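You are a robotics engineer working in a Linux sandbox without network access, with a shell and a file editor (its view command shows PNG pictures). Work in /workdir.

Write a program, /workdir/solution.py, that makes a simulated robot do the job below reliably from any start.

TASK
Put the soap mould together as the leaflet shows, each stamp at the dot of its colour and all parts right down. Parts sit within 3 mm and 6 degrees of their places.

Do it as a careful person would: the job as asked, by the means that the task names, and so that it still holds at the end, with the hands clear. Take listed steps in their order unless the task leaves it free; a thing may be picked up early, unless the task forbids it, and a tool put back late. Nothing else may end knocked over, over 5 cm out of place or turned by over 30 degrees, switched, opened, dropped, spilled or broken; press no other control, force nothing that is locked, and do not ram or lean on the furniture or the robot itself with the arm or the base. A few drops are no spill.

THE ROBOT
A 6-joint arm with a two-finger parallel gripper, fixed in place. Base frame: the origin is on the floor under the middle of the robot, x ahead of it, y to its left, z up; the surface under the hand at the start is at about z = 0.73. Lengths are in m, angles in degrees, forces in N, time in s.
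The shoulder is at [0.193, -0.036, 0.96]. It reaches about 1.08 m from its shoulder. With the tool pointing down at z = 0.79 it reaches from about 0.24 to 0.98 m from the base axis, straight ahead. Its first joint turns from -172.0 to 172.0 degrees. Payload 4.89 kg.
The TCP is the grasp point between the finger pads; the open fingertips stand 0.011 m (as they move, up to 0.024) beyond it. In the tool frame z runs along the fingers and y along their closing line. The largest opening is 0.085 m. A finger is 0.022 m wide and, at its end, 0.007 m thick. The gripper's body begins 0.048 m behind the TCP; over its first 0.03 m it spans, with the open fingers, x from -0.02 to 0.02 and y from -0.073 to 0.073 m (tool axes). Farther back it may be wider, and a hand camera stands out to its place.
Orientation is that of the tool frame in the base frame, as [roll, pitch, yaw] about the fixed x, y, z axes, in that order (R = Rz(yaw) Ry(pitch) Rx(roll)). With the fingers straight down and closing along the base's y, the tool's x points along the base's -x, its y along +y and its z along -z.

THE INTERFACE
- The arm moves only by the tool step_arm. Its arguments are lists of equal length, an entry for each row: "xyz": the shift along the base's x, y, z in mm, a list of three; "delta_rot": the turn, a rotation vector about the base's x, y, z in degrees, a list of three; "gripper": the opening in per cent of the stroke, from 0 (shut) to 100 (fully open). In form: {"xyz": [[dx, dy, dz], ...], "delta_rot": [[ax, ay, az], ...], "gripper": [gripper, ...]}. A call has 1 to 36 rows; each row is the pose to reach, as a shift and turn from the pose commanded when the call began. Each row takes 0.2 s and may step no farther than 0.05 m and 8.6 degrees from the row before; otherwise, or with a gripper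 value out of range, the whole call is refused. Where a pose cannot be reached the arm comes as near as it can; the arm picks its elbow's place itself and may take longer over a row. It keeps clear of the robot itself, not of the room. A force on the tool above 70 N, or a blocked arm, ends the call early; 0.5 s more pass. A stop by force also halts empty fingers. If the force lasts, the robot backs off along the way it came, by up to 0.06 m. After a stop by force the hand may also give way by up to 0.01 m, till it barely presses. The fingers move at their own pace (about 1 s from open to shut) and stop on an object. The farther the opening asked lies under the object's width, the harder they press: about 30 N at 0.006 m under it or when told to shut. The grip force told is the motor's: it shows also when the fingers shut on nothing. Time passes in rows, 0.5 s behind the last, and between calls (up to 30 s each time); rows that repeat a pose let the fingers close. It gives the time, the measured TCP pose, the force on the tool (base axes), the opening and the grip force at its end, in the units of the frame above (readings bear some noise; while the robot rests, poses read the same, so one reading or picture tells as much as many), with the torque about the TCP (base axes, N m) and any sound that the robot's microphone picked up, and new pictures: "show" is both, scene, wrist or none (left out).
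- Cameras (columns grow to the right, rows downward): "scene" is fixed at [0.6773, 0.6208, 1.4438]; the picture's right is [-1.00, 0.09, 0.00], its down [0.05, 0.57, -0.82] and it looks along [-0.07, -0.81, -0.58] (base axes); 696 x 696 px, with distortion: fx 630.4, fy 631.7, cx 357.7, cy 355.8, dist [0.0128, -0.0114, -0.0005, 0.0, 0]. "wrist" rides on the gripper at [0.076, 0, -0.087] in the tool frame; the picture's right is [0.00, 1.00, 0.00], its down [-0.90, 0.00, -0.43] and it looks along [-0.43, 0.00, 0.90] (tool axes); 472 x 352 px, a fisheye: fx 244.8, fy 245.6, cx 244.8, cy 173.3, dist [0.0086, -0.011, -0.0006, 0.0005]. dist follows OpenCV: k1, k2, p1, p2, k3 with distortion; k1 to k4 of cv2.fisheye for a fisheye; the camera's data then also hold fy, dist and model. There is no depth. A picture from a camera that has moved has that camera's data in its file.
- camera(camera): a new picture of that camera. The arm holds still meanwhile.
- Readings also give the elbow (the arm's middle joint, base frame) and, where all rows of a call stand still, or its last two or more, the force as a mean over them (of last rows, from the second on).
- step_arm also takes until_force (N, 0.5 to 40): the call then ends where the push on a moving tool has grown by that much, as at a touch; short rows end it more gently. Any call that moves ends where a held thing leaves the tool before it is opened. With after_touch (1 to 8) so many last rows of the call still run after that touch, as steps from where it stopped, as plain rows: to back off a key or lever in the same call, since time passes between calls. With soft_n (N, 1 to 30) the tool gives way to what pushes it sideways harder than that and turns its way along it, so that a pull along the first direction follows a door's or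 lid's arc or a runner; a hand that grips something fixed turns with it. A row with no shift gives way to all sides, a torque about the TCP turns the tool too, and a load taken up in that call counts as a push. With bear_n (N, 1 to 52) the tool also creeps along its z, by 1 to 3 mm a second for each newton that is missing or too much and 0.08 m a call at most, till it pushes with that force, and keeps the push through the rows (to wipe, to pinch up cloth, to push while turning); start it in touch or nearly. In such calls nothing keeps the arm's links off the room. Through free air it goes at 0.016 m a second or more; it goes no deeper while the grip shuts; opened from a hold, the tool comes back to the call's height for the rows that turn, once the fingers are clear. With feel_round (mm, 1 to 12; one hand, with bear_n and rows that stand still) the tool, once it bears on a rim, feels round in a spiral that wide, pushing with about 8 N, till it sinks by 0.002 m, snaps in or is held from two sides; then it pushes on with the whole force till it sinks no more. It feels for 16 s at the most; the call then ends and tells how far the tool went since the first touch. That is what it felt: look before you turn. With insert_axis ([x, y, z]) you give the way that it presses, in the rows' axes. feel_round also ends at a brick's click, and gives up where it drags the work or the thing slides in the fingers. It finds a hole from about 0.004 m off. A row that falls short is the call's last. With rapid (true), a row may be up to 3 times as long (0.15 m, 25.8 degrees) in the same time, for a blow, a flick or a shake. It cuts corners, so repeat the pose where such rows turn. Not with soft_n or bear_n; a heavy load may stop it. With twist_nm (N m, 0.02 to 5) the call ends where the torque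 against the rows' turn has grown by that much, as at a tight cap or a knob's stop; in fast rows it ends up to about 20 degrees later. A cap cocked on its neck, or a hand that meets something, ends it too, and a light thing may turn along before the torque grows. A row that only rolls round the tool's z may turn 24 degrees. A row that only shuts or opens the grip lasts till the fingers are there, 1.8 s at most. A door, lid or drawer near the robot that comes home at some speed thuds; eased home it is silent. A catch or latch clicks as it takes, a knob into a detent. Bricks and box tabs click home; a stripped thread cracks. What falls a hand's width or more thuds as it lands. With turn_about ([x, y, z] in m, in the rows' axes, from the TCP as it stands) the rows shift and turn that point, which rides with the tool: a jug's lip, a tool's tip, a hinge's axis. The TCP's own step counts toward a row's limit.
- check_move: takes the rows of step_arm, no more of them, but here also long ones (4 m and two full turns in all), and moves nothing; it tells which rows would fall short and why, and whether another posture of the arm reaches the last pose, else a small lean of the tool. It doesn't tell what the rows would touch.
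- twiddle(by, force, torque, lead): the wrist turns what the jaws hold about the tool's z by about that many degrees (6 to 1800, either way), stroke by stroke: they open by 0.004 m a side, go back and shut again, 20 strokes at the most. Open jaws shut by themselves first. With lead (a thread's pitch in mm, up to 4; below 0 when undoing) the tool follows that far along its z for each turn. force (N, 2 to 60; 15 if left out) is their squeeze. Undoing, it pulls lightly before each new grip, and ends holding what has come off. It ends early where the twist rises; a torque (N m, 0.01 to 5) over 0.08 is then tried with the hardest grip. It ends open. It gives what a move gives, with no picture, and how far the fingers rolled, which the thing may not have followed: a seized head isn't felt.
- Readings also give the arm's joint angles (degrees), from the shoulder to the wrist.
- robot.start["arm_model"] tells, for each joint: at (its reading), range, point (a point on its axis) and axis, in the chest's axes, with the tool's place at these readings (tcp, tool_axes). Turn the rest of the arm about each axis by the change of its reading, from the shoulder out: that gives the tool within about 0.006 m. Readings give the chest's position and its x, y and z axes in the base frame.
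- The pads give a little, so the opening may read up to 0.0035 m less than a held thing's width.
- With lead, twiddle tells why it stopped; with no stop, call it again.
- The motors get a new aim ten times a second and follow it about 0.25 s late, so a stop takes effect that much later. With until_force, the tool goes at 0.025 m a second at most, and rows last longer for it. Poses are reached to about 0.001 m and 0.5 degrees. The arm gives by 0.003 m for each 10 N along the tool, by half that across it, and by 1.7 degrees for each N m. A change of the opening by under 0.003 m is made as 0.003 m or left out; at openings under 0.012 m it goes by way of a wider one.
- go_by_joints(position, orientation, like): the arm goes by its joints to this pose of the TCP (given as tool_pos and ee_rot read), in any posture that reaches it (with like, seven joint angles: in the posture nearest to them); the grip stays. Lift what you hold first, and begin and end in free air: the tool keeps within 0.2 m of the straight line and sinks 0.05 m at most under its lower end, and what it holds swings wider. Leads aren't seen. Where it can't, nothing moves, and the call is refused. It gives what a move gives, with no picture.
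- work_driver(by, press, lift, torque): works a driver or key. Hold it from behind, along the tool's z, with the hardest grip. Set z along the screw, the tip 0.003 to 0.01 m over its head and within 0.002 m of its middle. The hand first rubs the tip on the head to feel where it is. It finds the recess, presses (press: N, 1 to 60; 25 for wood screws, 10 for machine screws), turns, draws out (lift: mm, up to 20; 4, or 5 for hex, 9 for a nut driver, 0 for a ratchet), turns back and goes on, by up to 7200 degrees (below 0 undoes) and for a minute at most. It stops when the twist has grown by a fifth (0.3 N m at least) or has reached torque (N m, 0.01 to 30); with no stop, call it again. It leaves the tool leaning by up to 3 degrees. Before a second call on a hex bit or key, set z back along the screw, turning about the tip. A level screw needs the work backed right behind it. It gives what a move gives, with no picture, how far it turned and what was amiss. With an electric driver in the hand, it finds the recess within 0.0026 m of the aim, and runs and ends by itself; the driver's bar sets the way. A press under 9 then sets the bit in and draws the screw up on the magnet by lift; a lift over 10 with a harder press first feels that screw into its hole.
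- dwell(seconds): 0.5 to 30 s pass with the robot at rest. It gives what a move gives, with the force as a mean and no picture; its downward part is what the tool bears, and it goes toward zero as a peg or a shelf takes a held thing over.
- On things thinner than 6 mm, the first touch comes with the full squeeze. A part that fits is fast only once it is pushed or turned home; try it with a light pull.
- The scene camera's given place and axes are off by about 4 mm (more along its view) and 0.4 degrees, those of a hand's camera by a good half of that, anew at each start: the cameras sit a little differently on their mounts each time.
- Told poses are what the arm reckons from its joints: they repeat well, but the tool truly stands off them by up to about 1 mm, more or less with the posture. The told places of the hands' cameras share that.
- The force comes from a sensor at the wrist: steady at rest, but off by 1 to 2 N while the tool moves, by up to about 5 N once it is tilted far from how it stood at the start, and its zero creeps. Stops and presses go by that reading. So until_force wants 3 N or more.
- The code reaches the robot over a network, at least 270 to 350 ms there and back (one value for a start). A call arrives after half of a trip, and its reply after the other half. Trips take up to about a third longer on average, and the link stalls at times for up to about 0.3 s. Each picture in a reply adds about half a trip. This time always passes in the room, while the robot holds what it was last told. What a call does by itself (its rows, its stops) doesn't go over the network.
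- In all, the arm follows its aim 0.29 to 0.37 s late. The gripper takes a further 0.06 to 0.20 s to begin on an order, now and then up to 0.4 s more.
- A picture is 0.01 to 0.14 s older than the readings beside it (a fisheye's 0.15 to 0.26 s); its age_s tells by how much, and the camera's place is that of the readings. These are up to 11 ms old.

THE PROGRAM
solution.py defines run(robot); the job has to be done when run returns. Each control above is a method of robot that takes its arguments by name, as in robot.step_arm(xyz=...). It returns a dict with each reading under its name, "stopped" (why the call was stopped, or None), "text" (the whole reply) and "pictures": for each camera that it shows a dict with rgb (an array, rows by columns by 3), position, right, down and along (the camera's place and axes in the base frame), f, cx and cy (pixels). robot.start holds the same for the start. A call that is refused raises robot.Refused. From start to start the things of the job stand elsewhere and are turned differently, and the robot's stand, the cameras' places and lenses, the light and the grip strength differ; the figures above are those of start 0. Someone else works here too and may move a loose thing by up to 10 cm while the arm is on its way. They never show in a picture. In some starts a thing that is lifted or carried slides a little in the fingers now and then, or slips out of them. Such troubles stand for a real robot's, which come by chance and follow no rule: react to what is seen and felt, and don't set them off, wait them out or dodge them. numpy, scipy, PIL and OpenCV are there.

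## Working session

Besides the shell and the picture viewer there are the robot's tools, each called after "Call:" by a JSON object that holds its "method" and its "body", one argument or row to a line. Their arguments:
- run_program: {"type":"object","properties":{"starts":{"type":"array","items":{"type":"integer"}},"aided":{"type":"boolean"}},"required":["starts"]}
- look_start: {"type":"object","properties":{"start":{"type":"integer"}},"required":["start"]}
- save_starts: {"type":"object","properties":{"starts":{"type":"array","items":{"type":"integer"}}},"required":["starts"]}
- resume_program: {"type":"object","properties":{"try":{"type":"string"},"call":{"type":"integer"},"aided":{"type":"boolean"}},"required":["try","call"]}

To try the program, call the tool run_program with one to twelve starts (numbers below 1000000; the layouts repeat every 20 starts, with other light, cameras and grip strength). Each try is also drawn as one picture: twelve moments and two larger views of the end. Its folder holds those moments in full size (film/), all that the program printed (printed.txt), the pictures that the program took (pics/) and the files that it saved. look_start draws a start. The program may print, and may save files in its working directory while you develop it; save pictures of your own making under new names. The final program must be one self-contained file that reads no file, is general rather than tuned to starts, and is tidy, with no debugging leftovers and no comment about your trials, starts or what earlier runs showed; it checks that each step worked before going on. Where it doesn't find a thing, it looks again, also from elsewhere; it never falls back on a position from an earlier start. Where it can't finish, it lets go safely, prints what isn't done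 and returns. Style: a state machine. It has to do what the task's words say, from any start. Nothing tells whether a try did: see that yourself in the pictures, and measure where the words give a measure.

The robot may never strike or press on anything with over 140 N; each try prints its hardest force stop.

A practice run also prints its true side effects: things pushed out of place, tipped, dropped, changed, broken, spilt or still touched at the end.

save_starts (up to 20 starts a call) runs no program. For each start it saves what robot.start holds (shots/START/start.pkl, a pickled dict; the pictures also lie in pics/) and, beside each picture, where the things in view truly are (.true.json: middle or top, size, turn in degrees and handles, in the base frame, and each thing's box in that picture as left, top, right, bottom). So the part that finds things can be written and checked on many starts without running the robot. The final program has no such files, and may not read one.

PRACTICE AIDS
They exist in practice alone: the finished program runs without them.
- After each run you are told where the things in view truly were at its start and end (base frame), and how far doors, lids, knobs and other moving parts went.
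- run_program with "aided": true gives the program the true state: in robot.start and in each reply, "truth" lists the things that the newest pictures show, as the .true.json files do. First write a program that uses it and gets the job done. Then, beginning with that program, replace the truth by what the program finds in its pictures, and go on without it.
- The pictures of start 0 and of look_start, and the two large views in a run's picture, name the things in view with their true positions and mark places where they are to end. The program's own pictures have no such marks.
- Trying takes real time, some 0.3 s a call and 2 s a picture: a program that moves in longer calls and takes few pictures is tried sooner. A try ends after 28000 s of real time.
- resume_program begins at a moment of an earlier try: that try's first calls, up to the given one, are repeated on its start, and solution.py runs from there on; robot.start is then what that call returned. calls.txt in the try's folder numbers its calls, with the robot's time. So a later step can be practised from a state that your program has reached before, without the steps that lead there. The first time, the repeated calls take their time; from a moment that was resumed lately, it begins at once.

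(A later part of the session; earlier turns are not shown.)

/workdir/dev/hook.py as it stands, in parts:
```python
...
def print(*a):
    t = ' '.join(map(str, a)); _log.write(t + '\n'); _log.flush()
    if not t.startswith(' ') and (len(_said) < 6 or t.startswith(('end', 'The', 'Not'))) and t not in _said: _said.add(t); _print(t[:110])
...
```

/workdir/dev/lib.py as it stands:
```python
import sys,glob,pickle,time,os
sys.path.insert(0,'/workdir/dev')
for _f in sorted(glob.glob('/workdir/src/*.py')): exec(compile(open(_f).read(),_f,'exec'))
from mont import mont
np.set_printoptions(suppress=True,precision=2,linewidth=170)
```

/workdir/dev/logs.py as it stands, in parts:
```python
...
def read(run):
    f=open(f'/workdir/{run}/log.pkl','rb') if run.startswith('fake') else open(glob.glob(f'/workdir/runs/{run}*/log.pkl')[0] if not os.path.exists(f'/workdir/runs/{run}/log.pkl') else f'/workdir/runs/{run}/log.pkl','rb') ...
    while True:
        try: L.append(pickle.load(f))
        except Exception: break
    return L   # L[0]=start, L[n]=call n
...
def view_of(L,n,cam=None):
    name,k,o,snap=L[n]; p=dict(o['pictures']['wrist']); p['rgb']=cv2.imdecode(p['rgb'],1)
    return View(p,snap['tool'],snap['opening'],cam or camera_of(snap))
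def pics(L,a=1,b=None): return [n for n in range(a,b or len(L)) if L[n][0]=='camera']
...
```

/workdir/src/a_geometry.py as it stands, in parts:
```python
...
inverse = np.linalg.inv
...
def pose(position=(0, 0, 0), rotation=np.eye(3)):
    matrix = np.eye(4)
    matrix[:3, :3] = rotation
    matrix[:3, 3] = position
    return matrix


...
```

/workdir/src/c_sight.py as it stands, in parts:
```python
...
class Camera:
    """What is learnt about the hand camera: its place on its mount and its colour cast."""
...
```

```bash
cd /workdir && cat dev/hook.py dev/st.sh dev/logs.py dev/build.py dev/ed.py; python3 dev/build.py; wc -l solution.py
```

```text
import pickle, time, traceback
DEBUG = True
np.set_printoptions(suppress=True, precision=2, linewidth=170)
_print = print; _said = set()
_log = open('log.txt', 'w')
def print(*a):
    t = ' '.join(map(str, a)); _log.write(t + '\n'); _log.flush()
    if not t.startswith(' ') and (len(_said) < 6 or t.startswith(('end', 'The', 'Not'))) and t not in _said: _said.add(t); _print(t[:110])
class Spy:
    def __init__(s, robot):
        s.r = robot; s.start = robot.start; s.Refused = robot.Refused; s.f = open('log.pkl', 'wb'); s.n = 0; s.tabled = False; s.pics = 0; s.clock = 0
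        pickle.dump(robot.start, s.f)
    def __getattr__(s, name):
        def call(**k):
            o = getattr(s.r, name)(**k); s.n += 1; c = dict(o); s.clock = o.get('clock', s.clock); j = s.job
            if o.get('pictures'):
                s.pics += 1
                c['pictures'] = {n: dict(p, rgb=cv2.imencode('.png', p['rgb'])[1]) for n, p in o['pictures'].items()}
            if j.table and not s.tabled: s.tabled = True; pickle.dump(j.table.__dict__, open('table.pkl', 'wb'))
            snap = dict(things=[(KINDS[t.shape].name, t.colour, t.pose.copy(), t is j.part) for t in j.mould + j.boards + j.loose], held=j.held and j.held.pose.copy(),
                        mount=j.camera.mount, grey=j.camera.grey, state=s.state, tool=j.arm.tool, opening=j.arm.opening)
            pickle.dump((name, k, c, snap), s.f); s.f.flush()
            return o
        return call
def run(robot):
    spy = Spy(robot); job = spy.job = Job(spy)
    def wrap(name):
        f = getattr(job, name)
        def g():
            spy.state = name
            if name == STOP: raise SystemExit
            print(' >', name, 'call', spy.n, 'pic', spy.pics, 't', round(spy.clock), 'cpu', round(time.process_time()), job.part.name if job.part else '')
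            return f()
        g.__name__ = name; setattr(job, name, g)
    for name in STATES.split(): wrap(name)
    try: job.run()
    except SystemExit: pass
    except Exception: print(traceback.format_exc()[-150:]); _log.write(traceback.format_exc())
    print('end calls', spy.n, 'pics', spy.pics, 't', round(spy.clock), 'cpu', round(time.process_time()), 'loose', len(job.loose))
    pickle.dump(('end', {}, {}, dict(things=[(KINDS[t.shape].name, t.colour, t.pose.copy(), False) for t in job.mould + job.boards + job.loose])), spy.f); spy.f.close()
STATES = 'find_bed calibrate survey choose inspect pick lift carry set_down insert verify final_check recover give_up'
#!/bin/bash
# compact view of a log: states on one line per part
grep -v '^    [a-z]' $1 | sed -E 's/(\.[0-9][0-9])[0-9]+/\1/g; s/-0\. /0 /g; s/-0\.\]/0]/g; s/\. / /g; s/\b0\./\./g' | awk '/^ > /{ if($2=="choose"){printf "\n"}; printf "[%s %s]", substr($2,1,4), $4; if($2=="inspect"){printf "%s %s",$11,substr($12,1,1)}; next} {sub(/^ +/,""); gsub(/ +/," "); printf " %s", $0}' | cut -c1-${2:-900}; echo
exec(open('/workdir/dev/lib.py').read())
BYNAME={k.name:s for s,k in KINDS.items()}
def read(run):
    f=open(f'/workdir/{run}/log.pkl','rb') if run.startswith('fake') else open(glob.glob(f'/workdir/runs/{run}*/log.pkl')[0] if not os.path.exists(f'/workdir/runs/{run}/log.pkl') else f'/workdir/runs/{run}/log.pkl','rb'); L=[]
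    while True:
        try: L.append(pickle.load(f))
        except Exception: break
    return L   # L[0]=start, L[n]=call n
def things_of(snap): return [Thing(BYNAME[n],c,P.copy()) for n,c,P,_ in snap['things']]
def camera_of(snap):
    c=Camera(); c.mount=snap['mount']; c.balance(snap['grey']); return c
def view_of(L,n,cam=None):
    name,k,o,snap=L[n]; p=dict(o['pictures']['wrist']); p['rgb']=cv2.imdecode(p['rgb'],1)
    return View(p,snap['tool'],snap['opening'],cam or camera_of(snap))
def pics(L,a=1,b=None): return [n for n in range(a,b or len(L)) if L[n][0]=='camera']
def draw(things,v,sc=2,im=None,col=(0,255,255)):
    if im is None: im=cv2.resize(v.rgb,None,fx=sc,fy=sc,interpolation=cv2.INTER_CUBIC)
    for t in things:
        e=t.shape.edges(apply(inverse(t.pose),v.pose[:3,3])); P=apply(t.pose,e[0])
        if not len(P): continue
        P=P[v.shows(apply(t.pose,e[0]+.3*e[2]),[o for o in things if o is not t])]
        for p in v.pixels(apply(inverse(v.pose),P)):
            q=np.round((p+.5)*sc-.5).astype(int); im[q[1],q[0]]=col
    return im
def scene(L,n):
    snap=L[n][3]; T=things_of(snap)
    if snap.get('held') is not None:
        for t,r in zip(T,snap['things']):
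            if r[3]: t.pose=snap['tool']@snap['held']
    return T
def show(L,ns,cols=2,sc=1.5,over=True,nxt=1,crop=None):
    ims=[]
    for n in ns:
        v=view_of(L,n); m=min(n+nxt,len(L)-2); T=things_of(L[m][3]); snap=L[m][3]
        if snap.get('held') is not None:
            for t,r in zip(T,snap['things']):
                if r[3]: t.pose=L[n][3]['tool']@snap['held']
        im=draw(T if over else [],v,sc)
        if crop: im=im[int(crop[1]*sc):int(crop[3]*sc),int(crop[0]*sc):int(crop[2]*sc)]
        ims.append(np.ascontiguousarray(im))
    mont(ims,cols,labels=ns)
def resid(thing,v,others,sc=3,reach=1.5,im=None):
    """green: borne out; red: not"""
    if im is None: im=cv2.resize(v.rgb,None,fx=sc,fy=sc,interpolation=cv2.INTER_CUBIC)
    m=v.match(thing,reach,others); P,off,w,ln=m.points,m.offsets,m.weights,m.lengths
    for p,o,ww,l in zip(v.pixels(apply(inverse(v.pose),P)),off,w,ln):
        q=np.round((p+.5)*sc-.5).astype(int); good=min(3*ww,1)*np.exp(-(o/.9)**2)
        cv2.circle(im,tuple(map(int,q)),1,(0,255,0) if good>.5 else (255,0,0) if ww>.15 else (0,0,255),-1)
    return im
def around(im,v,thing,sc,pad=12):
    p=v.pixels(apply(inverse(v.pose)@thing.pose,thing.shape.skin)); a=np.maximum(p.min(0)-pad,0)*sc; b=(p.max(0)+pad)*sc
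    return np.ascontiguousarray(im[int(a[1]):int(b[1]),int(a[0]):int(b[0])])
def tool_of(o): return pose(np.array(o['tool_pos'])*1000,Rotation.from_euler('xyz',o['ee_rot'],degrees=True).as_matrix())
def aims(L):
    """(n, aim before, rows, tool after) per step call; aim is rebuilt as the program does"""
    aim=tool_of(L[0]); out=[]
    for n in range(1,len(L)-1):
        name,k,o,s=L[n]
        if name!='step_arm': continue
        if s.get('aim') is not None: aim=s['aim']
        rows=[pose(aim[:3,3]+d,Rotation.from_rotvec(r,degrees=True).as_matrix()@aim[:3,:3]) for d,r in zip(k['xyz'],k['delta_rot'])]; T=tool_of(o)
        out.append((n,aim,rows,T)); d,a=gap_between(T,rows[-1]); aim=T if o['stopped'] or d>8 or a>4 else rows[-1]
    return out
import glob,sys,re
s=''.join(open(f).read() for f in sorted(glob.glob('/workdir/src/*.py')))
if 'final' in sys.argv:
    s=''.join(l for l in s.splitlines(True) if not re.match(r'\s*if DEBUG\b',l)).replace('\n\nDEBUG = False\n','')
else:
    s+=open('/workdir/dev/hook.py').read()+'STOP = %r\n'%(sys.argv[1] if len(sys.argv)>1 else '')
compile(s,'solution.py','exec'); open('/workdir/solution.py','w').write(s); print(len(s.splitlines()),'lines')
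def sub(p,*pairs):
    s=open(p).read()
    for a,b in pairs:
        assert a in s,(p,a[:60]); s=s.replace(a,b)
    open(p,'w').write(s)
def between(p,a,b,new):
    s=open(p).read(); i=s.index(a); j=s.index(b,i) if b else len(s); open(p,'w').write(s[:i]+new+s[j:])
1867 lines
1867 solution.py
```

```bash
cd /workdir && dev/st.sh fake/0/log.txt 700 | tail -5; echo; dev/st.sh fake/1/log.txt 900 | tail -6; cat dev/fake.py | head -120
```

```text
[choo 249] costs [2.23 2.24 2.24][insp 249]pin  inspect .9 [ 435.5 -548 778.4] [.01 .01 1 ] plan 2.2 seat lean [1 .][pick 253] grip 16.8 16.8 [-.01 .02 .05 .1 .08 -.02][lift 259][carr 261] held .99 40 [-.02 .04 0 ][inse 263] held .98 55 [0 .01 0 ] bed .86 312 [0 -.04 -.04] held .99 55 [.01 .01 0 ] bed .88 325 [-.03 -.11 -.03] in [0 0 -.12 0 0 0 ][veri 270] bed .88 1091 [-.02 .27 .11] verify [.22 .27] .87
[choo 274] costs [2.24 2.24][insp 274]pin  inspect .9 [ 397.3 -586.2 778.4] [0 .01 1 ] plan 2.2 seat lean [0 .][pick 278] grip 16.8 16.8 [ .02 -.06 .06 -.06 .02 -.01][lift 284][carr 286] held .99 40 [-.03 -.02 0 ][inse 288] held .97 55 [0 0 .] bed .86 528 [ .02 .01 -.03] held .98 55 [.01 0 0 ] bed .86 567 [0 .01 .01] in [0 0 0 0 0 .][veri 295] bed .86 1212 [ .01 -.03 -.01] verify [.13 .24] .86
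[choo 299] costs [2.24][insp 299]pin  inspect .9 [ 359.3 -624.7 778.5] [0 .01 1 ] plan 2.2 seat lean [0 .][pick 303] grip 16.8 16.8 [-.04 0 .06 .05 .13 .01][lift 309][carr 311] held 1.0 40 [-.02 .03 0 ][inse 313] held .94 55 [ .01 0 0 ] bed .88 714 [ .02 -.18 -.01] held .92 55 [-.01 0 0 ] bed .86 763 [-.01 -.02 0 ] in [0 0 -.12 0 0 0 ][veri 320] bed .85 1248 [ .01 -.01 .03] verify [.3 .28] .85
[choo 324] costs [.3 .16][insp 324]short w inspect .84 [ 732.1 -342.4 750.4] [ .03 0 1 ] plan .2 seat lean [1 .][pick 328] grip 12.0 12.0 [ .06 -.03 .05 -.04 .03 -.02][lift 336][carr 338] held 1.0 45 [-.02 -.02 -.01][inse 340] held .99 45 [ 0 .01 0 ] bed .82 895 [ 0 0 -.02] held .98 45 [0 0 0] bed .81 912 [ .05 -.02 0 ] in [ 0 0 39.64 0 0 0 ] FELT [ 0 0 39.64 0 0 0 ] insert: the short wall stopped 40 mm short of its seat[reco 346][carr 347] held 1.0 45 [ 0 -.02 .01][inse 349] held .99 45 [ .01 0 -.01] bed .83 895 [-.04 .02 -.02] held .98 45 [0 0 0] bed .81 912 [ .03 -.01 .02] in [ 0 0 39.64 0 0 0 ] FELT [ 0 0 39.64 0 0 0 ] insert: the short wall stopped 40 mm short of its seat[reco 355][surv


[choo 493] costs [ .35 .46 -99.71][insp 493]divider  inspect .7 [ 665.9 -394.1 780 ] [ .01 0 1 ] plan .7 seat lean [1 .][pick 497] grip 4.0 4.2 [ .04 -.07 -.08 .35 -.12 .12][lift 503][carr 505] held .93 25 [-.08 -.02 .03][inse 507] held .83 42 [0 -.07 0 ] bed .84 1122 [-.04 .07 .01] held .85 42 [ 0 -.06 0 ] bed .84 1192 [ .01 -.02 -.01] in [0 0 -.08 0 0 0 ][veri 514] bed .85 2438 [.02 .06 .01] verify None .16 verify: the divider does not sit right[reco 519][surv 519] bed .83 3510 [-.06 -.08 0 ] found 2 17
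[choo 539] costs [ .76 .61 -99.3 ][insp 539]divider  inspect .28 [ 666.3 -393.8 780.1] [0 .01 1 ] inspect: the divider is not where it was[reco 543][surv 543] bed .84 2790 [ .02 .02 -.01] found 2 17
[choo 563] costs [ .81 .55 -99.25][insp 563]divider  inspect .2 [ 666.3 -394.1 779.4] [.01 .02 1 ] inspect: the divider is not where it was[reco 567][surv 567] bed .84 3528 [0 .01 .02] found 2 17
[choo 587] costs [ .2 .84 -99.01][insp 587]divider  inspect .22 [ 666.1 -394 780.2] [.01 .02 1 ] inspect: the divider is not where it was[reco 591][surv 591] bed .86 3080 [ 0 .03 -.01] seat pink stamp None .57 found 2 17
[choo 611] costs [ .77 .87 -99.48][insp 611]divider  inspect .73 [ 666.4 -393.5 780.4] [-.02 0 1 ] plan 1.0 seat lean [1 .][pick 615] grip 4.0 4.6 [ .06 .11 .26 .9 -.22 -.12][lift 621][carr 623] held .84 23 [-.28 .39 -.03][inse 625] held .86 36 [ .01 -.05 .04] bed .85 1066 [ .04 -.06 .01] held .82 36 [ .04 -.16 .03] bed .84 1138 [-.01 .01 .02] in [ 0 0 37.7 0 0 0 ] FELT [ 0 0 37.7 0 0 0 ] insert: the divider stopped 38 mm short of its seat[reco 631][surv 632] bed .85 3249 [-.07 .07 -.01] found 2 17[carr 652] held .74 36 [-.04 0 -.08][inse 654] held .93 21 [0 .01 .05] bed .86 1065 [ .09 -.09 .01] held .94 21 [.06 .03 .03] bed .84 1130 [-.02 .03 .01] in [ 0 0 37.7 0 0 0 ] FELT [ 0 0 37.7 0 0 0 ] insert: the divider stopped 38 mm short of its seat[reco 660][surv 661] bed .88 2459 [-.04 .02 -.03] found 2 17[carr 681] held .98 21 [-.07 .01 -.05][inse 683] held .93 21 [0 .01 .05] bed .85 1065 

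"""Kinematic stand-in for the robot (dev only): python3 dev/fake.py LAYOUT [drop=N] [move=N] [stop=state]"""
import sys,os,pickle,time
opt=dict(a.split('=') for a in sys.argv[2:]); L=int(sys.argv[1])
os.makedirs(f'/workdir/fake/{L}',exist_ok=True); os.chdir(f'/workdir/fake/{L}')
import glob
for f in sorted(glob.glob('/workdir/src/*.py'))+['/workdir/dev/hook.py']: exec(compile(open(f).read(),f,'exec'))
STOP=opt.get('stop','')
RGB=dict(bed=(140,100,75),wood=(170,125,80),board=(165,175,148),yellow=(235,200,70),green=(70,130,85),purple=(150,110,190),pink=(245,160,178),white=(215,208,192),red=(170,55,48))
BYNAME={k.name:s for s,k in KINDS.items()}
class Fake:
    class Refused(Exception): pass
    def __init__(s):
        s.start=pickle.load(open(f'/workdir/shots/{L}/start.pkl','rb')); s.a=Arm(s); s.tool=s.a.tool.copy(); s.op=85.; s.clock=0; s.held=None; s.lifts=0; s.rng=np.random.default_rng(int(opt.get('seed',1)))
        p=s.p=s.start['pictures']['wrist']; v=View(p,s.tool,85,Camera()); s.eye=inverse(s.tool)@v.pose
        u=(np.indices((472,352)).T-v.middle)/v.focus; d=np.linalg.norm(u,axis=-1); th=d.copy()
        for _ in range(5): th=d/np.polyval(v.bend,th**2)
        s.rays=np.dstack([unit(u)*np.sin(th)[...,None],np.cos(th)]); s.v=v
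        s.things=[Thing(BYNAME[n],c,P) for n,c,P,_ in pickle.load(open('/workdir/dev/layouts.pkl','rb'))[L]]; s.frame=s.things[0].pose.copy()
    def camera(s,camera):
        C=s.tool@s.eye; R=s.rays@C[:3,:3].T; o=C[:3,3]; t=(730-o[2])/np.minimum(R[...,2],-1e-3); q=apply(inverse(s.frame),o+R*t[...,None])
        im=np.where(((abs(q[...,0])<600)&(q[...,1]>-250)&(q[...,1]<260))[...,None],(125.,128,128),(215,205,188)); depth=t
        for th in s.things+[Thing(Shape(finger_boxes(s.op)[:4]),'k',s.tool)]:
            m=np.zeros(t.shape,'u1'); s.v.told=C; s.v.paint(m,th); rr,cc=np.nonzero(cv2.dilate(m,disc(4)))
            if not len(rr): continue
            e=apply(inverse(th.pose),o); d=R[rr,cc]@th.pose[:3,:3]; d[abs(d)<1e-9]=1e-9
            for k,b in enumerate(th.shape.solids if th.shape is PIN else th.shape.boxes):
                lo,hi=(b[0]-e)/d,(b[1]-e)/d; n=np.minimum(lo,hi); a=n.max(1); z=np.maximum(lo,hi).min(1); ax=n.argmax(1); N=np.eye(3)[ax]
                if th.shape is PIN:
                    A=(d[:,:2]**2).sum(1); B=d[:,:2]@e[:2]; D=B*B-A*(e[:2]@e[:2]-b[1,0]**2); sq=np.sqrt(abs(D)); t0=(-B-sq)/A
                    a=np.maximum(t0,n[:,2]); z=np.where(D>0,np.minimum((sq-B)/A,np.maximum(lo,hi)[:,2]),-1); N=np.where((t0>n[:,2])[:,None],(.7,.7,0),(0,0,1))
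                ok=(a<z)&(a>0)&(a<depth[rr,cc]); P=e+d[ok]*a[ok,None]; col=np.tile(np.float32((200,205,215) if th.shape is PIN and k==0 else RGB.get(th.colour,(25,25,25))),(ok.sum(),1))
                if th.shape is BED:
                    for x,c in zip(POCKETS,STAMP_COLOURS): col[np.hypot(P[:,0]-x,P[:,1]+55)<7]=RGB[c]
                    col[np.hypot(abs(P[:,0])-124,abs(P[:,1])-36)<3.5]*=.3; col[P[:,2]<17.1]*=.8
                if th.shape is LONG_WALL: col[np.hypot(abs(P[:,0])-124,P[:,1])<3.5]*=.3; col[(abs(P[:,2]-2.7)<.4)]*=.6
                Nw=abs(N[ok]@th.pose[:3,:3].T); im[rr[ok],cc[ok]]=col*(Nw@(.5,.62,1)/Nw.sum(1))[:,None]; depth[rr[ok],cc[ok]]=a[ok]
        im=cv2.GaussianBlur(im,(0,0),.8)+s.rng.normal(0,1,im.shape); s.clock+=.35
        return dict(pictures=dict(wrist=dict(s.p,rgb=im.clip(0,255).astype('u1'),position=o/1000,right=C[:3,0],down=C[:3,1],along=C[:3,2])))
    def rest(s,th,rot):
        oth=[t for t in s.things if t is not th]
        for k in range(300):
            c=th.centre+s.rng.normal(0,10+k/3,3); P=shift(*c)@turn('z',s.rng.uniform(0,360))@rot@shift(*-th.shape.centre); P=moved(P,UP*(860-lowest(P[None],th.shape.solids)[0]))
            while (g:=support_gap(th.at(P),oth))>.05: P=moved(P,-UP*g)
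            z=lowest(P[None],th.shape.solids)[0]; q=apply(inverse(s.frame),c)
            if z<730.5 and abs(q[0])<560 and abs(q[1])<200: break
        th.pose=P
    def step_arm(s,xyz,delta_rot,gripper,until_force=None,**k):
        until_force=until_force or k.get('bear_n'); T0=s.tool.copy(); stopped=None; assert 1<=len(xyz)<=36
        for d,r,g in zip(xyz,delta_rot,gripper):
            T=pose(T0[:3,3]+d,Rotation.from_rotvec(r,degrees=True).as_matrix()@T0[:3,:3]); ds,an=gap_between(T,s.tool)
            assert ds<=50 and an<=8.6,(ds,an)
            if not s.a.model.reaches(T): print('FAKE unreachable',T[:3,3])
            s.clock+=max(.2,ds/25 if until_force else 0)
            oth=[t for t in s.things if not(s.held and t is s.held[0])]
            for t in straight(s.tool,T,.5 if until_force else 10):
                if s.held and s.held[0].shape is PIN:
                    if (t@s.held[1])[2,3]<738.3 and t[2,3]<s.tool[2,3] and (t@s.held[1])[2,2]>.9: stopped='force'; break
                elif s.held:
                    gp=[support_gap(s.held[0].at(x@s.held[1]),oth) for x in (t,s.tool)]
                    if gp[0]<min(gp[1]-.01,-.4): stopped='force'; break
                if not s.held and Space(None,None,oth).gaps(t[None],hand_boxes(s.op))[0]<-1 and t[2,3]<s.tool[2,3]: stopped='force'; print('FAKE hand touch'); break
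                s.tool=t
                if s.held: s.held[0].pose=t@s.held[1]
            w=g*.85
            if s.held and w>s.op: s.held=None
            if not s.held and w<s.op:
                for th in oth:
                    P=apply(inverse(s.tool)@th.pose,np.vstack([th.shape.surface(th.shape.solids,0,2)])); P=P[(abs(P[:,0])<11)&(P[:,2]<tip_reach(w+8))&(P[:,2]>-20)&(abs(P[:,1])<s.op/2)]
                    if len(P) and np.ptp(P[:,1])>w: s.op=16.8 if th.shape is PIN else np.ptp(P[:,1]); s.held=(th,inverse(s.tool)@th.pose); s.lifts+=1; s.t0=s.clock
            if not s.held: s.op=w
            if s.held and str(s.lifts) in opt.get('drop','').split(',') and s.clock>s.t0+5:
                th=s.held[0]; s.held=None; s.op=w; stopped='dropped'; R=[ON_Y] if th.shape is PIN else [ON_X] if th.shape is DIVIDER else [STAND,FLIPPED,ON_Y if th.shape is LONG_WALL else ON_X][:2 if th.shape is STAMP else 3]
                s.rest(th,R[s.rng.integers(len(R))]); print('FAKE drop',th.centre,th.pose[2,:3])
            if stopped: break
        s.clock+=.8
        return dict(stopped=stopped,clock=s.clock,tool_pos=s.tool[:3,3]/1000,ee_rot=Rotation.from_matrix(s.tool[:3,:3]).as_euler('xyz',degrees=True),ft_force=[0,0,0],moment=[0,0,0],opening=s.op/1000,gripper_force=0)
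run(Fake())
```

Call:
{"method": "run_program", "body": {
  "starts": [0,1,4,5],
  "aided": true
}}

```text
start 0: the program ran to its end; ended at 1832 s after 905 calls; force stops 0; side effects: none; picture: runs/012_start0/film.png
truly, at the start (base frame, m): soap mould bed middle [0.536, -0.333, 0.741], turned -133.0 degrees; purple soap stamp middle [0.205, -0.549, 0.749], turned -25.0 degrees; green soap stamp middle [0.285, -0.34, 0.747], turned -65.0 degrees; yellow soap stamp middle [0.296, -0.458, 0.749], turned -45.0 degrees; pink soap stamp middle [0.147, -0.457, 0.749], turned -150.0 degrees; long mould wall middle [0.86, -0.007, 0.761], turned 102.0 degrees; short mould wall middle [0.676, -0.116, 0.762], turned -25.0 degrees; brass yoke middle [0.506, -0.147, 0.746], turned 177.0 degrees; long mould wall middle [0.746, -0.066, 0.764], turned -41.0 degrees; short mould wall middle [0.732, -0.341, 0.75], turned -85.0 degrees; brass yoke middle [0.823, -0.217, 0.752], turned 0.0 degrees; white divider middle [0.368, -0.502, 0.77], turned -135.0 degrees; white divider middle [0.322, -0.548, 0.77], turned -135.0 degrees; white divider middle [0.276, -0.594, 0.77], turned -135.0 degrees; red locking pin middle [0.436, -0.547, 0.777], turned -135.0 degrees; red locking pin middle [0.398, -0.585, 0.777], turned -135.0 degrees
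truly, at the end (base frame, m): soap mould bed middle [0.534, -0.331, 0.741], turned -133.0 degrees; purple soap stamp middle [0.583, -0.279, 0.754], turned 47.0 degrees; green soap stamp middle [0.551, -0.313, 0.754], turned -133.0 degrees; yellow soap stamp middle [0.518, -0.349, 0.754], turned 47.0 degrees; pink soap stamp middle [0.485, -0.384, 0.754], turned -133.0 degrees; long mould wall middle [0.561, -0.356, 0.769], turned 47.0 degrees; short mould wall middle [0.676, -0.116, 0.762], turned -25.0 degrees; brass yoke middle [0.506, -0.147, 0.746], turned 177.0 degrees; long mould wall middle [0.508, -0.306, 0.769], turned -133.0 degrees; short mould wall middle [0.732, -0.341, 0.75], turned -85.0 degrees; brass yoke middle [0.823, -0.217, 0.752], turned 0.0 degrees; white divider middle [0.368, -0.502, 0.77], turned -135.0 degrees; white divider middle [0.322, -0.548, 0.77], turned -135.0 degrees; red locking pin middle [0.592, -0.215, 0.773], turned -112.0 degrees; red locking pin middle [0.645, -0.265, 0.773], turned -93.0 degrees; red locking pin middle [0.477, -0.447, 0.773], turned -103.0 degrees
inspect: the pink stamp is not where it was
the yellow stamp does not sit right
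verify: the long wall does not sit right
insert: the way down is not free (stopped in row 1: the force on the tool changed by as much as was asked; the
insert: the pin stopped 49 mm short of its seat
insert: the pin stopped 47 mm short of its seat
Not done: long wall, long wall, pin, short wall, short wall, divider, divider, divider, yoke, yoke
end calls 905 pics 382 t 1831 cpu 163 loose 9

start 1: the program ran to its end; ended at 2034 s after 973 calls; force stops 0; side effects: none; picture: runs/012_start1/film.png
truly, at the start (base frame, m): soap mould bed middle [0.7, -0.36, 0.741], turned -135.0 degrees; purple soap stamp middle [0.408, -0.558, 0.749], turned -53.0 degrees; green soap stamp middle [0.437, -0.447, 0.749], turned -53.0 degrees; yellow soap stamp middle [0.523, -0.471, 0.749], turned -24.0 degrees; pink soap stamp middle [0.372, -0.409, 0.737], turned 43.0 degrees; long mould wall middle [1.046, -0.07, 0.752], turned 117.0 degrees; short mould wall middle [0.807, -0.158, 0.762], turned 143.0 degrees; brass yoke middle [0.867, -0.227, 0.752], turned 91.0 degrees; long mould wall middle [0.915, -0.09, 0.764], turned -50.0 degrees; short mould wall middle [0.967, -0.3, 0.75], turned 106.0 degrees; brass yoke middle [0.693, -0.177, 0.746], turned 81.0 degrees; white divider middle [0.545, -0.556, 0.77], turned -143.0 degrees; white divider middle [0.494, -0.596, 0.77], turned -143.0 degrees; white divider middle [0.442, -0.635, 0.77], turned -143.0 degrees; red locking pin middle [0.607, -0.61, 0.777], turned -143.0 degrees; red locking pin middle [0.564, -0.643, 0.777], turned -143.0 degrees
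truly, at the end (base frame, m): soap mould bed middle [0.699, -0.359, 0.741], turned -135.0 degrees; purple soap stamp middle [0.751, -0.309, 0.754], turned 45.0 degrees; green soap stamp middle [0.717, -0.342, 0.754], turned 45.0 degrees; yellow soap stamp middle [0.682, -0.376, 0.754], turned 44.0 degrees; pink soap stamp middle [0.648, -0.41, 0.754], turned 44.0 degrees; long mould wall middle [0.725, -0.385, 0.769], turned 44.0 degrees; short mould wall middle [0.629, -0.429, 0.772], turned 45.0 degrees; brass yoke middle [0.867, -0.227, 0.752], turned 91.0 degrees; long mould wall middle [0.674, -0.333, 0.769], turned -135.0 degrees; short mould wall middle [0.771, -0.289, 0.772], turned 45.0 degrees; brass yoke middle [0.693, -0.177, 0.746], turned 81.0 degrees; white divider middle [0.665, -0.392, 0.78], turned -135.0 degrees; white divider middle [0.466, -0.435, 0.775], turned -161.0 degrees; white divider middle [0.577, -0.526, 0.747], turned 37.0 degrees; red locking pin middle [0.637, -0.471, 0.774], turned 146.0 degrees; red locking pin middle [0.763, -0.246, 0.773], turned -106.0 degrees
pick: the green stamp is not where it was
verify: the long wall does not sit right
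lift: the pin slipped out of the fingers
insert: the pin stopped 50 mm short of its seat
carry: no place to put the part down
insert: the pin stopped 48 mm short of its seat
end calls 973 pics 389 t 2033 cpu 172 loose 5

start 4: the program ran to its end; ended at 2067 s after 989 calls; force stops 0; side effects: none; picture: runs/012_start4/film.png
truly, at the start (base frame, m): soap mould bed middle [0.677, -0.406, 0.741], turned -135.0 degrees; purple soap stamp middle [0.338, -0.683, 0.743], turned 154.0 degrees; green soap stamp middle [0.421, -0.46, 0.749], turned 142.0 degrees; yellow soap stamp middle [0.437, -0.529, 0.749], turned -45.0 degrees; pink soap stamp middle [0.269, -0.55, 0.749], turned -129.0 degrees; long mould wall middle [0.993, -0.014, 0.752], turned -76.0 degrees; short mould wall middle [0.61, -0.261, 0.75], turned -101.0 degrees; brass yoke middle [0.89, -0.393, 0.746], turned 116.0 degrees; long mould wall middle [0.88, -0.116, 0.764], turned -49.0 degrees; short mould wall middle [0.892, -0.255, 0.762], turned 137.0 degrees; brass yoke middle [0.827, -0.39, 0.746], turned 132.0 degrees; white divider middle [0.509, -0.573, 0.77], turned -135.0 degrees; white divider middle [0.463, -0.619, 0.77], turned -135.0 degrees; white divider middle [0.417, -0.665, 0.77], turned -135.0 degrees; red locking pin middle [0.577, -0.618, 0.777], turned -135.0 degrees; red locking pin middle [0.539, -0.656, 0.777], turned -135.0 degrees
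truly, at the end (base frame, m): soap mould bed middle [0.676, -0.406, 0.741], turned -135.0 degrees; purple soap stamp middle [0.728, -0.356, 0.754], turned -136.0 degrees; green soap stamp middle [0.693, -0.389, 0.754], turned -135.0 degrees; yellow soap stamp middle [0.659, -0.423, 0.754], turned 45.0 degrees; pink soap stamp middle [0.625, -0.457, 0.754], turned -135.0 degrees; long mould wall middle [0.701, -0.432, 0.769], turned 45.0 degrees; short mould wall middle [0.61, -0.261, 0.75], turned -101.0 degrees; brass yoke middle [0.89, -0.393, 0.746], turned 116.0 degrees; long mould wall middle [0.651, -0.38, 0.769], turned -136.0 degrees; short mould wall middle [0.892, -0.255, 0.762], turned 137.0 degrees; brass yoke middle [0.827, -0.39, 0.746], turned 132.0 degrees; white divider middle [0.509, -0.573, 0.77], turned -135.0 degrees; white divider middle [0.464, -0.618, 0.77], turned -135.0 degrees; white divider middle [0.417, -0.664, 0.77], turned -136.0 degrees; red locking pin middle [0.789, -0.345, 0.774], turned -109.0 degrees; red locking pin middle [0.739, -0.294, 0.773], turned -113.0 degrees
inspect: the long wall is not where it was
pick: the long wall is not where it was
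verify: the long wall does not sit right
insert: the pin stopped 52 mm short of its seat
carry: no place to put the part down
survey: the pin slipped out of the fingers
Not done: pin, short wall, short wall, divider, divider, divider, yoke, yoke
end calls 989 pics 420 t 2066 cpu 190 loose 8

start 5: the program ran to its end; ended at 1350 s after 688 calls; force stops 0; side effects: sm pin0 on the floor; picture: runs/012_start5/film.png
truly, at the start (base frame, m): soap mould bed middle [0.703, -0.433, 0.741], turned -137.0 degrees; purple soap stamp middle [0.409, -0.628, 0.749], turned -45.0 degrees; green soap stamp middle [0.403, -0.446, 0.74], turned -131.0 degrees; yellow soap stamp middle [0.52, -0.454, 0.737], turned 54.0 degrees; pink soap stamp middle [0.352, -0.548, 0.749], turned -119.0 degrees; long mould wall middle [1.013, -0.217, 0.764], turned -51.0 degrees; short mould wall middle [0.938, -0.368, 0.757], turned -138.0 degrees; brass yoke middle [0.7, -0.281, 0.746], turned -26.0 degrees; long mould wall middle [0.917, -0.167, 0.764], turned -49.0 degrees; short mould wall middle [0.881, -0.497, 0.75], turned -172.0 degrees; brass yoke middle [0.849, -0.18, 0.758], turned -147.0 degrees; white divider middle [0.545, -0.608, 0.77], turned -135.0 degrees; white divider middle [0.499, -0.654, 0.77], turned -135.0 degrees; white divider middle [0.453, -0.7, 0.77], turned -135.0 degrees; red locking pin middle [0.613, -0.653, 0.777], turned -135.0 degrees; red locking pin middle [0.574, -0.691, 0.777], turned -135.0 degrees
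truly, at the end (base frame, m): soap mould bed middle [0.703, -0.433, 0.741], turned -137.0 degrees; purple soap stamp middle [0.755, -0.384, 0.754], turned 43.0 degrees; green soap stamp middle [0.721, -0.417, 0.754], turned -137.0 degrees; yellow soap stamp middle [0.686, -0.45, 0.754], turned 43.0 degrees; pink soap stamp middle [0.651, -0.483, 0.754], turned -137.0 degrees; long mould wall middle [0.728, -0.459, 0.769], turned 43.0 degrees; short mould wall middle [0.938, -0.368, 0.757], turned -138.0 degrees; brass yoke middle [0.7, -0.281, 0.746], turned -26.0 degrees; long mould wall middle [0.678, -0.407, 0.769], turned -137.0 degrees; short mould wall middle [0.881, -0.497, 0.75], turned -172.0 degrees; brass yoke middle [0.849, -0.18, 0.758], turned -147.0 degrees; white divider middle [0.545, -0.608, 0.77], turned -135.0 degrees; white divider middle [0.499, -0.654, 0.77], turned -135.0 degrees; white divider middle [0.453, -0.7, 0.77], turned -135.0 degrees; red locking pin middle [0.731, -0.213, 0.006], turned 74.0 degrees; red locking pin middle [0.768, -0.321, 0.773], turned -106.0 degrees
carry: the purple stamp slipped out of the fingers
the green stamp does not sit right
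choose: no green stamp is in sight
lift: the long wall slipped out of the fingers
insert: the pin stopped 50 mm short of its seat
insert: the pin stopped 52 mm short of its seat
Not done: pin, short wall, short wall, divider, divider, divider, yoke, yoke
end calls 688 pics 283 t 1349 cpu 110 loose 7
```

```bash
cd /workdir; dev/st.sh runs/012_start0/log.txt 2200
```

```text
[find 0] bed .88[cali 2] cal [.67 .58 .65] 1.0 [.03 .4 .66] [109 112 117.][surv 8] bed .67 2601 [.22 .37 .01] found 2 17
[choo 33] costs [ 2.29 3.08 2.39 13.56][insp 33]purple s inspect .72 [ 204.4 -549.6 748.8] [0 -.01 1 ] plan 2.3 seat lean [0 .][pick 37] grip 54.0 54.0 [ .03 .22 -.11 .04 -.12 .13][lift 45][carr 47] held .71 108 [ .2 -.04 -.04][inse 50] held .63 85 [-.05 -.1 .14] bed .79 424 [-.13 -.55 -.04] held .54 84 [-.13 -.05 .03] SLID .79 [-.16 -.05 -.19 .18 -1.61 -.09] bed .76 379 [-.09 .04 .05] in [ .37 -.22 .65 -.14 -.14 0 ][veri 57] bed .71 1215 [ .1 -.1 -.04] verify [.61 .08] .9
[choo 62] costs [ 6.21 2.39 13.56][insp 62]yellow s inspect .89 [ 295.5 -458.2 748.7] [.01 0 1 ] plan 2.4 seat lean [0 .][pick 66] grip 54.0 54.0 [-.01 -.03 -.55 -.21 -.89 -.42][lift 74][carr 76] held .75 105 [ 0 -.02 .04][inse 79] held .64 105 [0 -.03 .06] bed .78 579 [ .22 .38 -.01] held .57 105 [0 -.02 .03] SLID .9 [ -2.84 -.01 5.87 0 -11.64 -.02] bed .8 513 [ .07 .05 -.01] in [ .18 -.42 -2.3 -.04 0 -.28][veri 86] bed .71 1388 [ .04 -.16 .1 ] verify [1.48 .95] .74
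[choo 91] costs [ 6.27 13.68][insp 91]green s inspect .74 [ 285.3 -340.6 746.1] [ .18 -.42 .89] plan 6.0 seat lean [27 .][pick 95] grip 54.0 54.0 [-.12 0 .66 -.13 .51 -.28][lift 103][carr 105] held .79 102 [ .09 .04 -.02][inse 108] held .66 114 [ .19 -.1 .18] bed .78 585 [ .22 .06 -.09] held .66 114 [-.17 -.05 .08] bed .83 492 [-.23 -.11 -.07] in [-.34 .32 -.27 -.09 .3 .09][veri 115] bed .74 1314 [ .03 -.03 .03] verify [.81 .74] .82
[choo 120] costs [13.64][insp 120]pink s inspect .14 [ 128.4 -468.2 734.9] [-.93 .01 .37] inspect: the pink stamp is not where it was[reco 124][surv 125] bed .67 2710 [-.06 .59 .19] seat yellow stamp [1.48 1.11] .99 found 2 17
[choo 145] costs [15.85][insp 145]pink s inspect .14 [ 129.3 -467.1 733.5] [-.96 -.01 .29] inspect: the pink stamp is not where it was[reco 149][surv 150] bed .64 2206 [-.05 .06 .03] seat yellow stamp [2.24 1.97] .98 found 2 17
[choo 170] costs [16.68][insp 170]pink s inspect .28 [ 134.7 -464.1 734.3] [-.98 .01 .2 ] inspect: the pink stamp is not where it was[reco 174][surv 175] bed .66 2586 [ .03 -.03 -.09] seat yellow stamp [3.17 .23] .96 the yellow stamp does not sit right found 2 17
[choo 195] costs [-96.64 14.48][insp 195]yellow s inspect .92 [ 520.6 -349.6 757.5] [-.15 0 .99] plan 2.4 seat lean [8 .][pick 199] grip 54.0 54.0 [ .67 -.2 .44 .37 -.12 -.03][lift 206][carr 208] held .56 115 [.22 .03 .02][inse 211] held .6 95 [ .1 -.08 .08] bed .74 573 [-.6 -.17 -.02] held .5 95 [-.28 .07 -.19] SLID .75 [ .92 -.29 -.4 .02 -.64 -.04] bed .74 535 [ .14 -.29 .05] in [-.54 .29 1.14 .23 .23 -.12] FELT [-1.25 -3.19 -.08 -2.26 -.18 .81][veri 219] bed .75 1288 [ .03 -1.92 -.47] verify [.31 1.53] .94
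[choo 224] costs [13.87][insp 224]pink s inspect .4 [ 138.9 -461.8 736.5] [-.97 0 -.24] plan 19.9 table lean [ 1 15.][pick 228] grip 54.0 54.0 [-.42 -.23 -.15 -.11 .06 -.31][lift 235][carr 237] held .7 55 [ 0 -.05 .07][set_ 238] held .77 56 [0 -.01 .01] down -2.66[insp 245]pink s inspect .22 [ 372.3 -219.7 747.6] [-1 -.02 0 ] inspect: the pink stamp is not where it was[reco 251][surv 252] bed .7 2930 [.25 .12 .09] found 2 17
[choo 273] costs [2.51][insp 273]pink s inspect .89 [ 368.2 -222.2 736.9] [0 .01 1 ] plan 2.4 seat lean [0 .][pick 277] grip 54.0 54.0 [-.43 .06 -.15 -.37 .05 -.12][lift 285][carr 287] held .73 106 [ .02 -.11 -.1 ][inse 290] held .73 105 [ .13 0 -.07] bed .77 561 [-.43 .18 -.06] held .7 105 [-.12 .1 .02] bed .69 547 [-.03 -.25 .11] in [-.09 -.05 .08 .12 .25 .13][veri 297] bed .77 1155 [ .18 -.02 -.08] verify [.57 .21] .73
[choo 302] costs [.46 1.07][insp 302]long w inspect .8 [746.1 -67.1 763.7] [0 0 1.] plan .5 seat lean [0 .][pick 306] grip 16.0 16.0 [-.28 .32 -.14 .12 .11 -.06][lift 312][carr 314] held .81 110 [-.11 0 .15][inse 317] held .77 110 [ .04 -.05 .13] bed .78 443 [ .25 -.42 .1 ] held .71 108 [-.07 -.07 -.15] bed .75 468 [-.09 -.16 -.03] in [-1.1 .57 1.59 .41 .12 .16] FELT [-.38 -.16 -8.4 -.68 .12 -.23][veri 325] bed .72 1170 [.1 .52 .1 ] verify [3.97 2.43] .37 verify: the long wall does not sit right[reco 330][surv 330] bed .6 2395 [-.21 .47 .09] seat green stamp None .6 seat yellow stamp None .71 seat pink stamp None .55 found 2 17
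[choo 350] costs [-99.66 1.21][insp 350]long w inspect .43 [ 507.8 -306 769.6] [0 -.01 1 ] plan .4 seat lean [1 .][pick 354] grip 16.0 16.0 [ .59 -.36 -.58 -.21 .05 .1 ][lift 360][carr 362] held .71 106 [.19 .12 .1 ][inse 365] held .91 108 [-.18 -.07 .03] bed .82 444 [-.5 -.68 -.34] held .87 108 [.45 .14 .05] bed .78 464 [ .09 -.63 .07] in [-.36 .58 1.82 .19 .05 .1 ] FELT [ .74 -.02 -1.05 1.09 -1.24 .21][veri 373] bed .78 1163 [-.06 .72 -.06] verify [.52 .82] .59
[choo 378] costs [1.06][insp 378]long w inspect .74 [859.3 -6.6 760 ] [-.06 .08 1 ] plan 1.1 seat lean [19 15.][pick 382] grip 16.0 16.0 [ .41 .22 -.2 .25 -.04 .02][lift 389][carr 391] held .82 106 [-.15 -.06 .13][inse 394] held .77 109 [-.01 .02 .06] bed .69 491 [ .52 -.33 -.06] held .8 109 [ .12 .07 -.04] bed .67 534 [-.21 -.02 -.1 ] in [-.83 -.26 .78 -.1 .14 -.03][veri 401] bed .7 1183 [-.03 .05 .07] verify [2.09 .6 ] .57 verify: the long wall does not sit right[reco 406][surv 406] bed .61 2828 [.11 .31 .27] seat long wall [2.35 4.65] .73 found 2 17
[choo 426] costs [-99.59][insp 426]long w inspect .33 [ 561.4 -358.4 770.7] [-.01 -.11 .99] plan .4 seat lean [6 .][pick 430] grip 16.0 16.0 [ .32 -.45 -.33 .27 -.01 -.11][lift 436][carr 438] held .86 108 [-.12 -.06 -.08][inse 441] held .83 110 [.42 .18 .01] bed .78 459 [-.69 -.67 -.07] held .81 110 [-.22 -.08 .07] bed .77 490 [0 -.14 -.02] insert: the way down is not free (stopped in row 1: the force on the tool changed by as much as was asked; the commanded pose now lies on the row's line, as far along as the tool got)[reco 445][surv 446] bed .67 2609 [.87 1.07 .03] found 2 17[carr 466] held .78 110 [.31 .17 .1 ][inse 469] held .45 108 [-.4 -.04 .22] SLID .8 [-.31 -.41 5.24 -.13 -.08 0 ] bed .79 455 [-.69 -.8 -.03] held .86 108 [-.01 -.01 .23] bed .77 494 [ .06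 -.04 0 ] in [ .46 -.57 3.33 .14 -.1 .02] FELT [-.07 -.71 -1.34 1.53 -.89 -.57][veri 477] bed .75 1131 [-.02 0 .03] verify [1.01 1.73] .64
[choo 482] costs [2.23 2.24 2.24 2.23][insp 482]pin  inspect .59 [ 322.3 -661.7 777.8] [-.03 .03 1 ] plan 2.2 seat lean [2 .][pick 486] grip 16.8 17.1 [.12 .54 .25 .81 .39 .24][lift 492][carr 494] held .52 22 [ .21 -.14 0 ] SLID .67 [-.2 .11 -.32 -.12 -1.03 0 ][inse 496] held .39 37 [-.04 .05 0 ] SLID .64 [ 1.33 .04 -.45 .06 -1.4 0 ] bed .77 612 [ .39 .9 -.14] held .59 37 [-.15 .2 0 ] bed .75 663 [-.01 -.01 -.06] in [-.14 .26 .18 .05 -.15 -.1 ][veri 503] bed .71 1067 [-.15 .31 .01] verify [.53 .47] .62
[choo 507] costs [2.23 2.24 2.24][insp 507]pin  inspect .61 [ 435.2 -549.4 777.4] [.05 .03 1 ] plan 2.2 seat lean [3 .][pick 511] grip 16.8 17.1 [-.23 -.47 .38 1.41 .13 -.01][lift 517][carr 519] held .53 29 [-.11 .13 0 ][inse 521] held .43 37 [ .22 -.23 0 ] SLID .64 [-1.22 .16 -.47 -.37 -.4 -.03] bed .64 302 [ 1.09 -1.58 -.03] held .53 37 [ .12 -.04 -.01] bed .69 315 [-.31 .07 0 ] in [-.19 -.14 51.69 -.02 .13 .36] FELT [-1.08 .37 49 .18 -.37 -.33] insert: the pin stopped 49 mm short of its seat[reco 527][carr 528] held .42 37 [ .22 -.33 -.01] SLID .6 [-.25 .17 -2.14 -.37 -1.34 -.03][inse 530] held .62 42 [-.05 -.04 0 ] bed .66 284 [ .13 .2 -.02] held .72 41 [ .1 -.19 -.01] bed .63 293 [.03 .02 .05] in [ .96 .73 50.32 -.01 .08 .18] FELT [-2.39 2.43 47.42 .19 .18 .78] insert: the pin stopped 47 mm short of its seat[reco 536][surv 537] bed .75 2308 [-.35 .9 .24] found 2 17[carr 557] held .39 41 [-.06 .03 0 ] SLID .76 [-.69 -.01 -1.59 .02 -4.74 0 ] carry: no place to put the part down[reco 558][surv 558] bed .69 3377 [-.17 .38 0 ] seat long wall [1.73 4.67] .59 found 2 17[carr 578] held .25 34 [.04 .06 0 ] SLID .67 [-.81 -.14 2.76 .09 8 .02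][inse 580] held .49 40 [-.07 .08 .01] SLID .66 [ .19 -.02 -.94 .08 .27 0 ] bed .65 331 [ .53 -1.4 -.26] held .58 41 [-.03 .01 0 ] bed .66 332 [-.35 -.06 -.06] in [ 1 -.07 -.88 -.21 .03 .29][veri 587] bed .73 1025 [.18 .78 .3 ] verify [1.47 1.08] .79
[choo 591] costs [2.24 2.24][insp 591]pin  inspect .65 [ 395.9 -587.1 778.8] [ .06 -.01 1 ] plan 2.2 seat lean [4 .][pick 595] grip 16.8 16.8 [ .73 .19 .65 -.19 -.01 .29][lift 601][carr 603] held .86 31 [ .25 -.09 0 ][inse 605] held .82 42 [-.18 .17 0 ] bed .63 520 [ .19 -.88 -.29] held .78 42 [-.01 .03 0 ] bed .66 555 [-.21 .44 .08] in [ 1.5 .77 52.06 .38 -.31 -.02] FELT [-.54 2.19 48.66 -.31 -.21 .38] insert: the pin stopped 49 mm short of its seat[reco 611][carr 612] held .32 42 [-.01 -.03 0 ] SLID .74 [ .19 .02 -4.74 -.01 -1.86 0 ] carry: no place to put the part down[reco 613][surv 613] bed .68 3126 [-.29 .69 .2 ] seat long wall [1.98 3.85] .59 seat long wall [.81 2.2 ] .72 found 2 17[carr 633] held .44 44 [ .03 -.01 0 ] SLID .71 [-1.54 -.03 3.17 -.08 3.06 0 ][inse 635] held .8 47 [ .13 -.1 0 ] bed .64 545 [ .15 -.87 -.18] held .58 46 [-.17 .18 0 ] SLID .79 [ .92 -.19 -.5 .13 .5 .01] bed .66 577 [-.1 -.15 -.02] in [-.4 .19 -2.06 .15 -.01 -.02][veri 642] bed .68 1210 [-.04 .39 .19] verify [1.72 .46] .77
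[choo 646] costs [2.24][insp 646]pin  inspect .61 [ 358 -625.1 778.7] [.06 0 1 ] plan 2.3 seat lean [3 .][pick 650] grip 16.8 16.8 [-.13 -.98 .58 -.16 -.35 .15][lift 656][carr 658] held .64 30 [.04 .05 0 ][inse 660] held .64 44 [-.03 -.05 0 ] bed .77 705 [-.68 .41 -.02] held .57 44 [-.1 .17 0 ] SLID .79 [-.02 -.13 -.94 .13 -.72 0 ] bed .76 748 [.46 .03 .01] in [ .94 .62 52.57 .07 -.47 -.2 ] FELT [ 2.03 1.59 47.77 -.33 .02 .81] insert: the pin stopped 48 mm short of its seat[reco 666][carr 667] held .4 44 [ .3 -.34 -.01] SLID .73 [-.24 .18 -5.19 -.41 2.69 -.02] carry: no place to put the part down[reco 668][surv 668] bed .69 2592 [ .04 -.08 .09] found 2 17[carr 688] held .24 43 [-.19 .22 0 ] SLID .57 [ .74 -.16 1.22 .1 -4.9 0 ] carry: no place to put the part down[reco 689][surv 689] bed .71 3173 [-.04 .12 .03] seat long wall [2.47 5.29] .59 the long wall does not sit right found 2 17[carr 709] held .6 36 [ .27 -.22 -.01] carry: no place to put the part down[reco 710][surv 710] bed .68 2576 [ .07 .05 -.05] found 2 17[carr 730] held .66 39 [-.02 -.01 0 ] carry: no place to put the part down[reco 731][surv 731] bed .62 2645 [-.12 -.07 -.01] seat long wall [1.33 3.1 ] .76 found 2 17[carr 751] held .38 31 [ .12 -.05 0 ] SLID .67 [-1.78 .07 .56 -.06 -1.61 0 ] carry: no place to put the part down[reco 752][surv 752] bed .64 3097 [0 -.02 -.01] seat long wall [2.26 5.11] .65 the long wall does not sit right found 2 17[carr 772] held .19 26 [0 .02 0 ] SLID .56 [-1.51 .02 -.7 -.03 -6.06 -.01] carry: no place to put the part down[reco 773][surv 773] bed .52 2273 [ .22 .27 -.03] seat purple stamp None .66 seat green stamp None .57 seat pink stamp None .59 found 2 17[carr 793] held .72 23 [ .12 -.07 -.02] carry: no place to put the part down[reco 794][surv 794] bed .53 2235 [.08 .12 .08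] seat purple stamp None .54 seat green stamp None .47 seat pink stamp None .56 found 2 17[carr 814] held .5 32 [-.39 .48 .12] SLID .68 [-1.45 -.4 2.72 .54 .39 .13] carry: no place to put the part down[reco 815][surv 815] bed .57 3154 [-.11 -.1 -.06] seat pink stamp None .6 found 2 17[carr 835] held .35 29 [ .12 -.1 -.03] SLID .74 [-4.08 .21 1.31 -.1 7.03 -.06] carry: no place to put the part d
[choo 901] costs [-99.09 -99.16][insp 901]long w inspect .26 [ 562.5 -357.6 769.4] [ 0 -.11 .99] inspect: the long wall is not where it was[give 905] Not done: long wall, long wall, pin, short wall, short wall, divider, divider, divider, yoke, yoke end calls 905 pics 382 t 1831 cpu 163 loose 9
```

```bash
cd /workdir && cat > /tmp/a.py <<'E'
exec(open('/workdir/dev/logs.py').read())
L=read('012_start0')
ps=pics(L)
n=ps[25]
print(n, L[n][2].keys())
for t in L[n][2]['truth'][:6]: print(t)
eye=None
D=[]
for n in ps:
    v=view_of(L,n,Camera.__new__(Camera)) if 0 else None
    p=L[n][2]['pictures']['wrist']
    told=pose(np.array(p['position'])*1000,Rotation.from_matrix(np.array([p[k] for k in ("right","down","along")]).T).as_matrix())
    e=inverse(L[n][3]['tool'])@told
    D.append(np.r_[e[:3,3],Rotation.from_matrix(e[:3,:3]).as_rotvec(degrees=True)])
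D=np.array(D); print(np.median(D,0)); print(D.std(0)); print(np.percentile(abs(D-np.median(D,0)),[50,90,99,100],axis=0))
print(L[ps[25]+1][2]['text'])
E
python3 /tmp/a.py
```

```text
64 dict_keys(['stopped', 'text', 'taken', 'truth', 'pictures'])
{'name': 'soap mould bed', 'centre': [0.536, -0.333, 0.741], 'size': [0.3, 0.13, 0.022], 'yaw': -133.0, 'tilt': 0, 'foot_top_z': [0.73, 0.752]}
{'name': 'purple soap stamp', 'centre': [0.584, -0.28, 0.754], 'size': [0.042, 0.054, 0.014], 'yaw': 47.0, 'tilt': 0, 'foot_top_z': [0.747, 0.761]}
{'name': 'green soap stamp', 'centre': [0.285, -0.34, 0.747], 'size': [0.042, 0.054, 0.014], 'yaw': -65.0, 'tilt': 27, 'foot_top_z': [0.726, 0.768]}
{'name': 'yellow soap stamp', 'centre': [0.296, -0.458, 0.749], 'size': [0.042, 0.054, 0.014], 'yaw': -45.0, 'tilt': 0, 'foot_top_z': [0.742, 0.756]}
{'name': 'pink soap stamp', 'centre': [0.147, -0.457, 0.749], 'size': [0.042, 0.054, 0.014], 'yaw': -150.0, 'tilt': 0, 'foot_top_z': [0.742, 0.756]}
{'name': 'long mould wall', 'centre': [0.86, -0.007, 0.761], 'size': [0.276, 0.016, 0.045], 'yaw': 102.0, 'tilt': 5, 'foot_top_z': [0.73, 0.792]}
[ 75.81  -0.76 -86.9  -20.   -20.02  88.34]
[0.25 0.23 0.22 0.07 0.07 0.05]
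[[0.15 0.15 0.14 0.04 0.05 0.03]
 [0.39 0.38 0.35 0.12 0.11 0.07]
 [0.81 0.64 0.64 0.23 0.19 0.14]
 [0.99 0.84 0.72 0.31 0.28 0.19]]
clock: 151.5
tool_pos: [0.2492, -0.4481, 0.8501]
ee_rot: [-155.3, 13.7, -72.0]
ft_force: [-0.5, -0.3, 0.1]
moment: [0.02, -0.06, 0.01]
opening: 0.0848
gripper_force: 0.1
joint angles: [-92.7, 18.9, 0.0, 112.9, 110.3, 71.7, 158.7]
elbow: [0.0601, -0.1382, 1.3619]
joints allow a turn about the tool's z of: [10.0, -330.0]
chest position: [-0.0001, -0.0002, 0.9601]
chest axes: [[1.0, 0.0, 0.0], [0.0, 1.0, 0.0], [0.0, 0.0, 1.0]]
```

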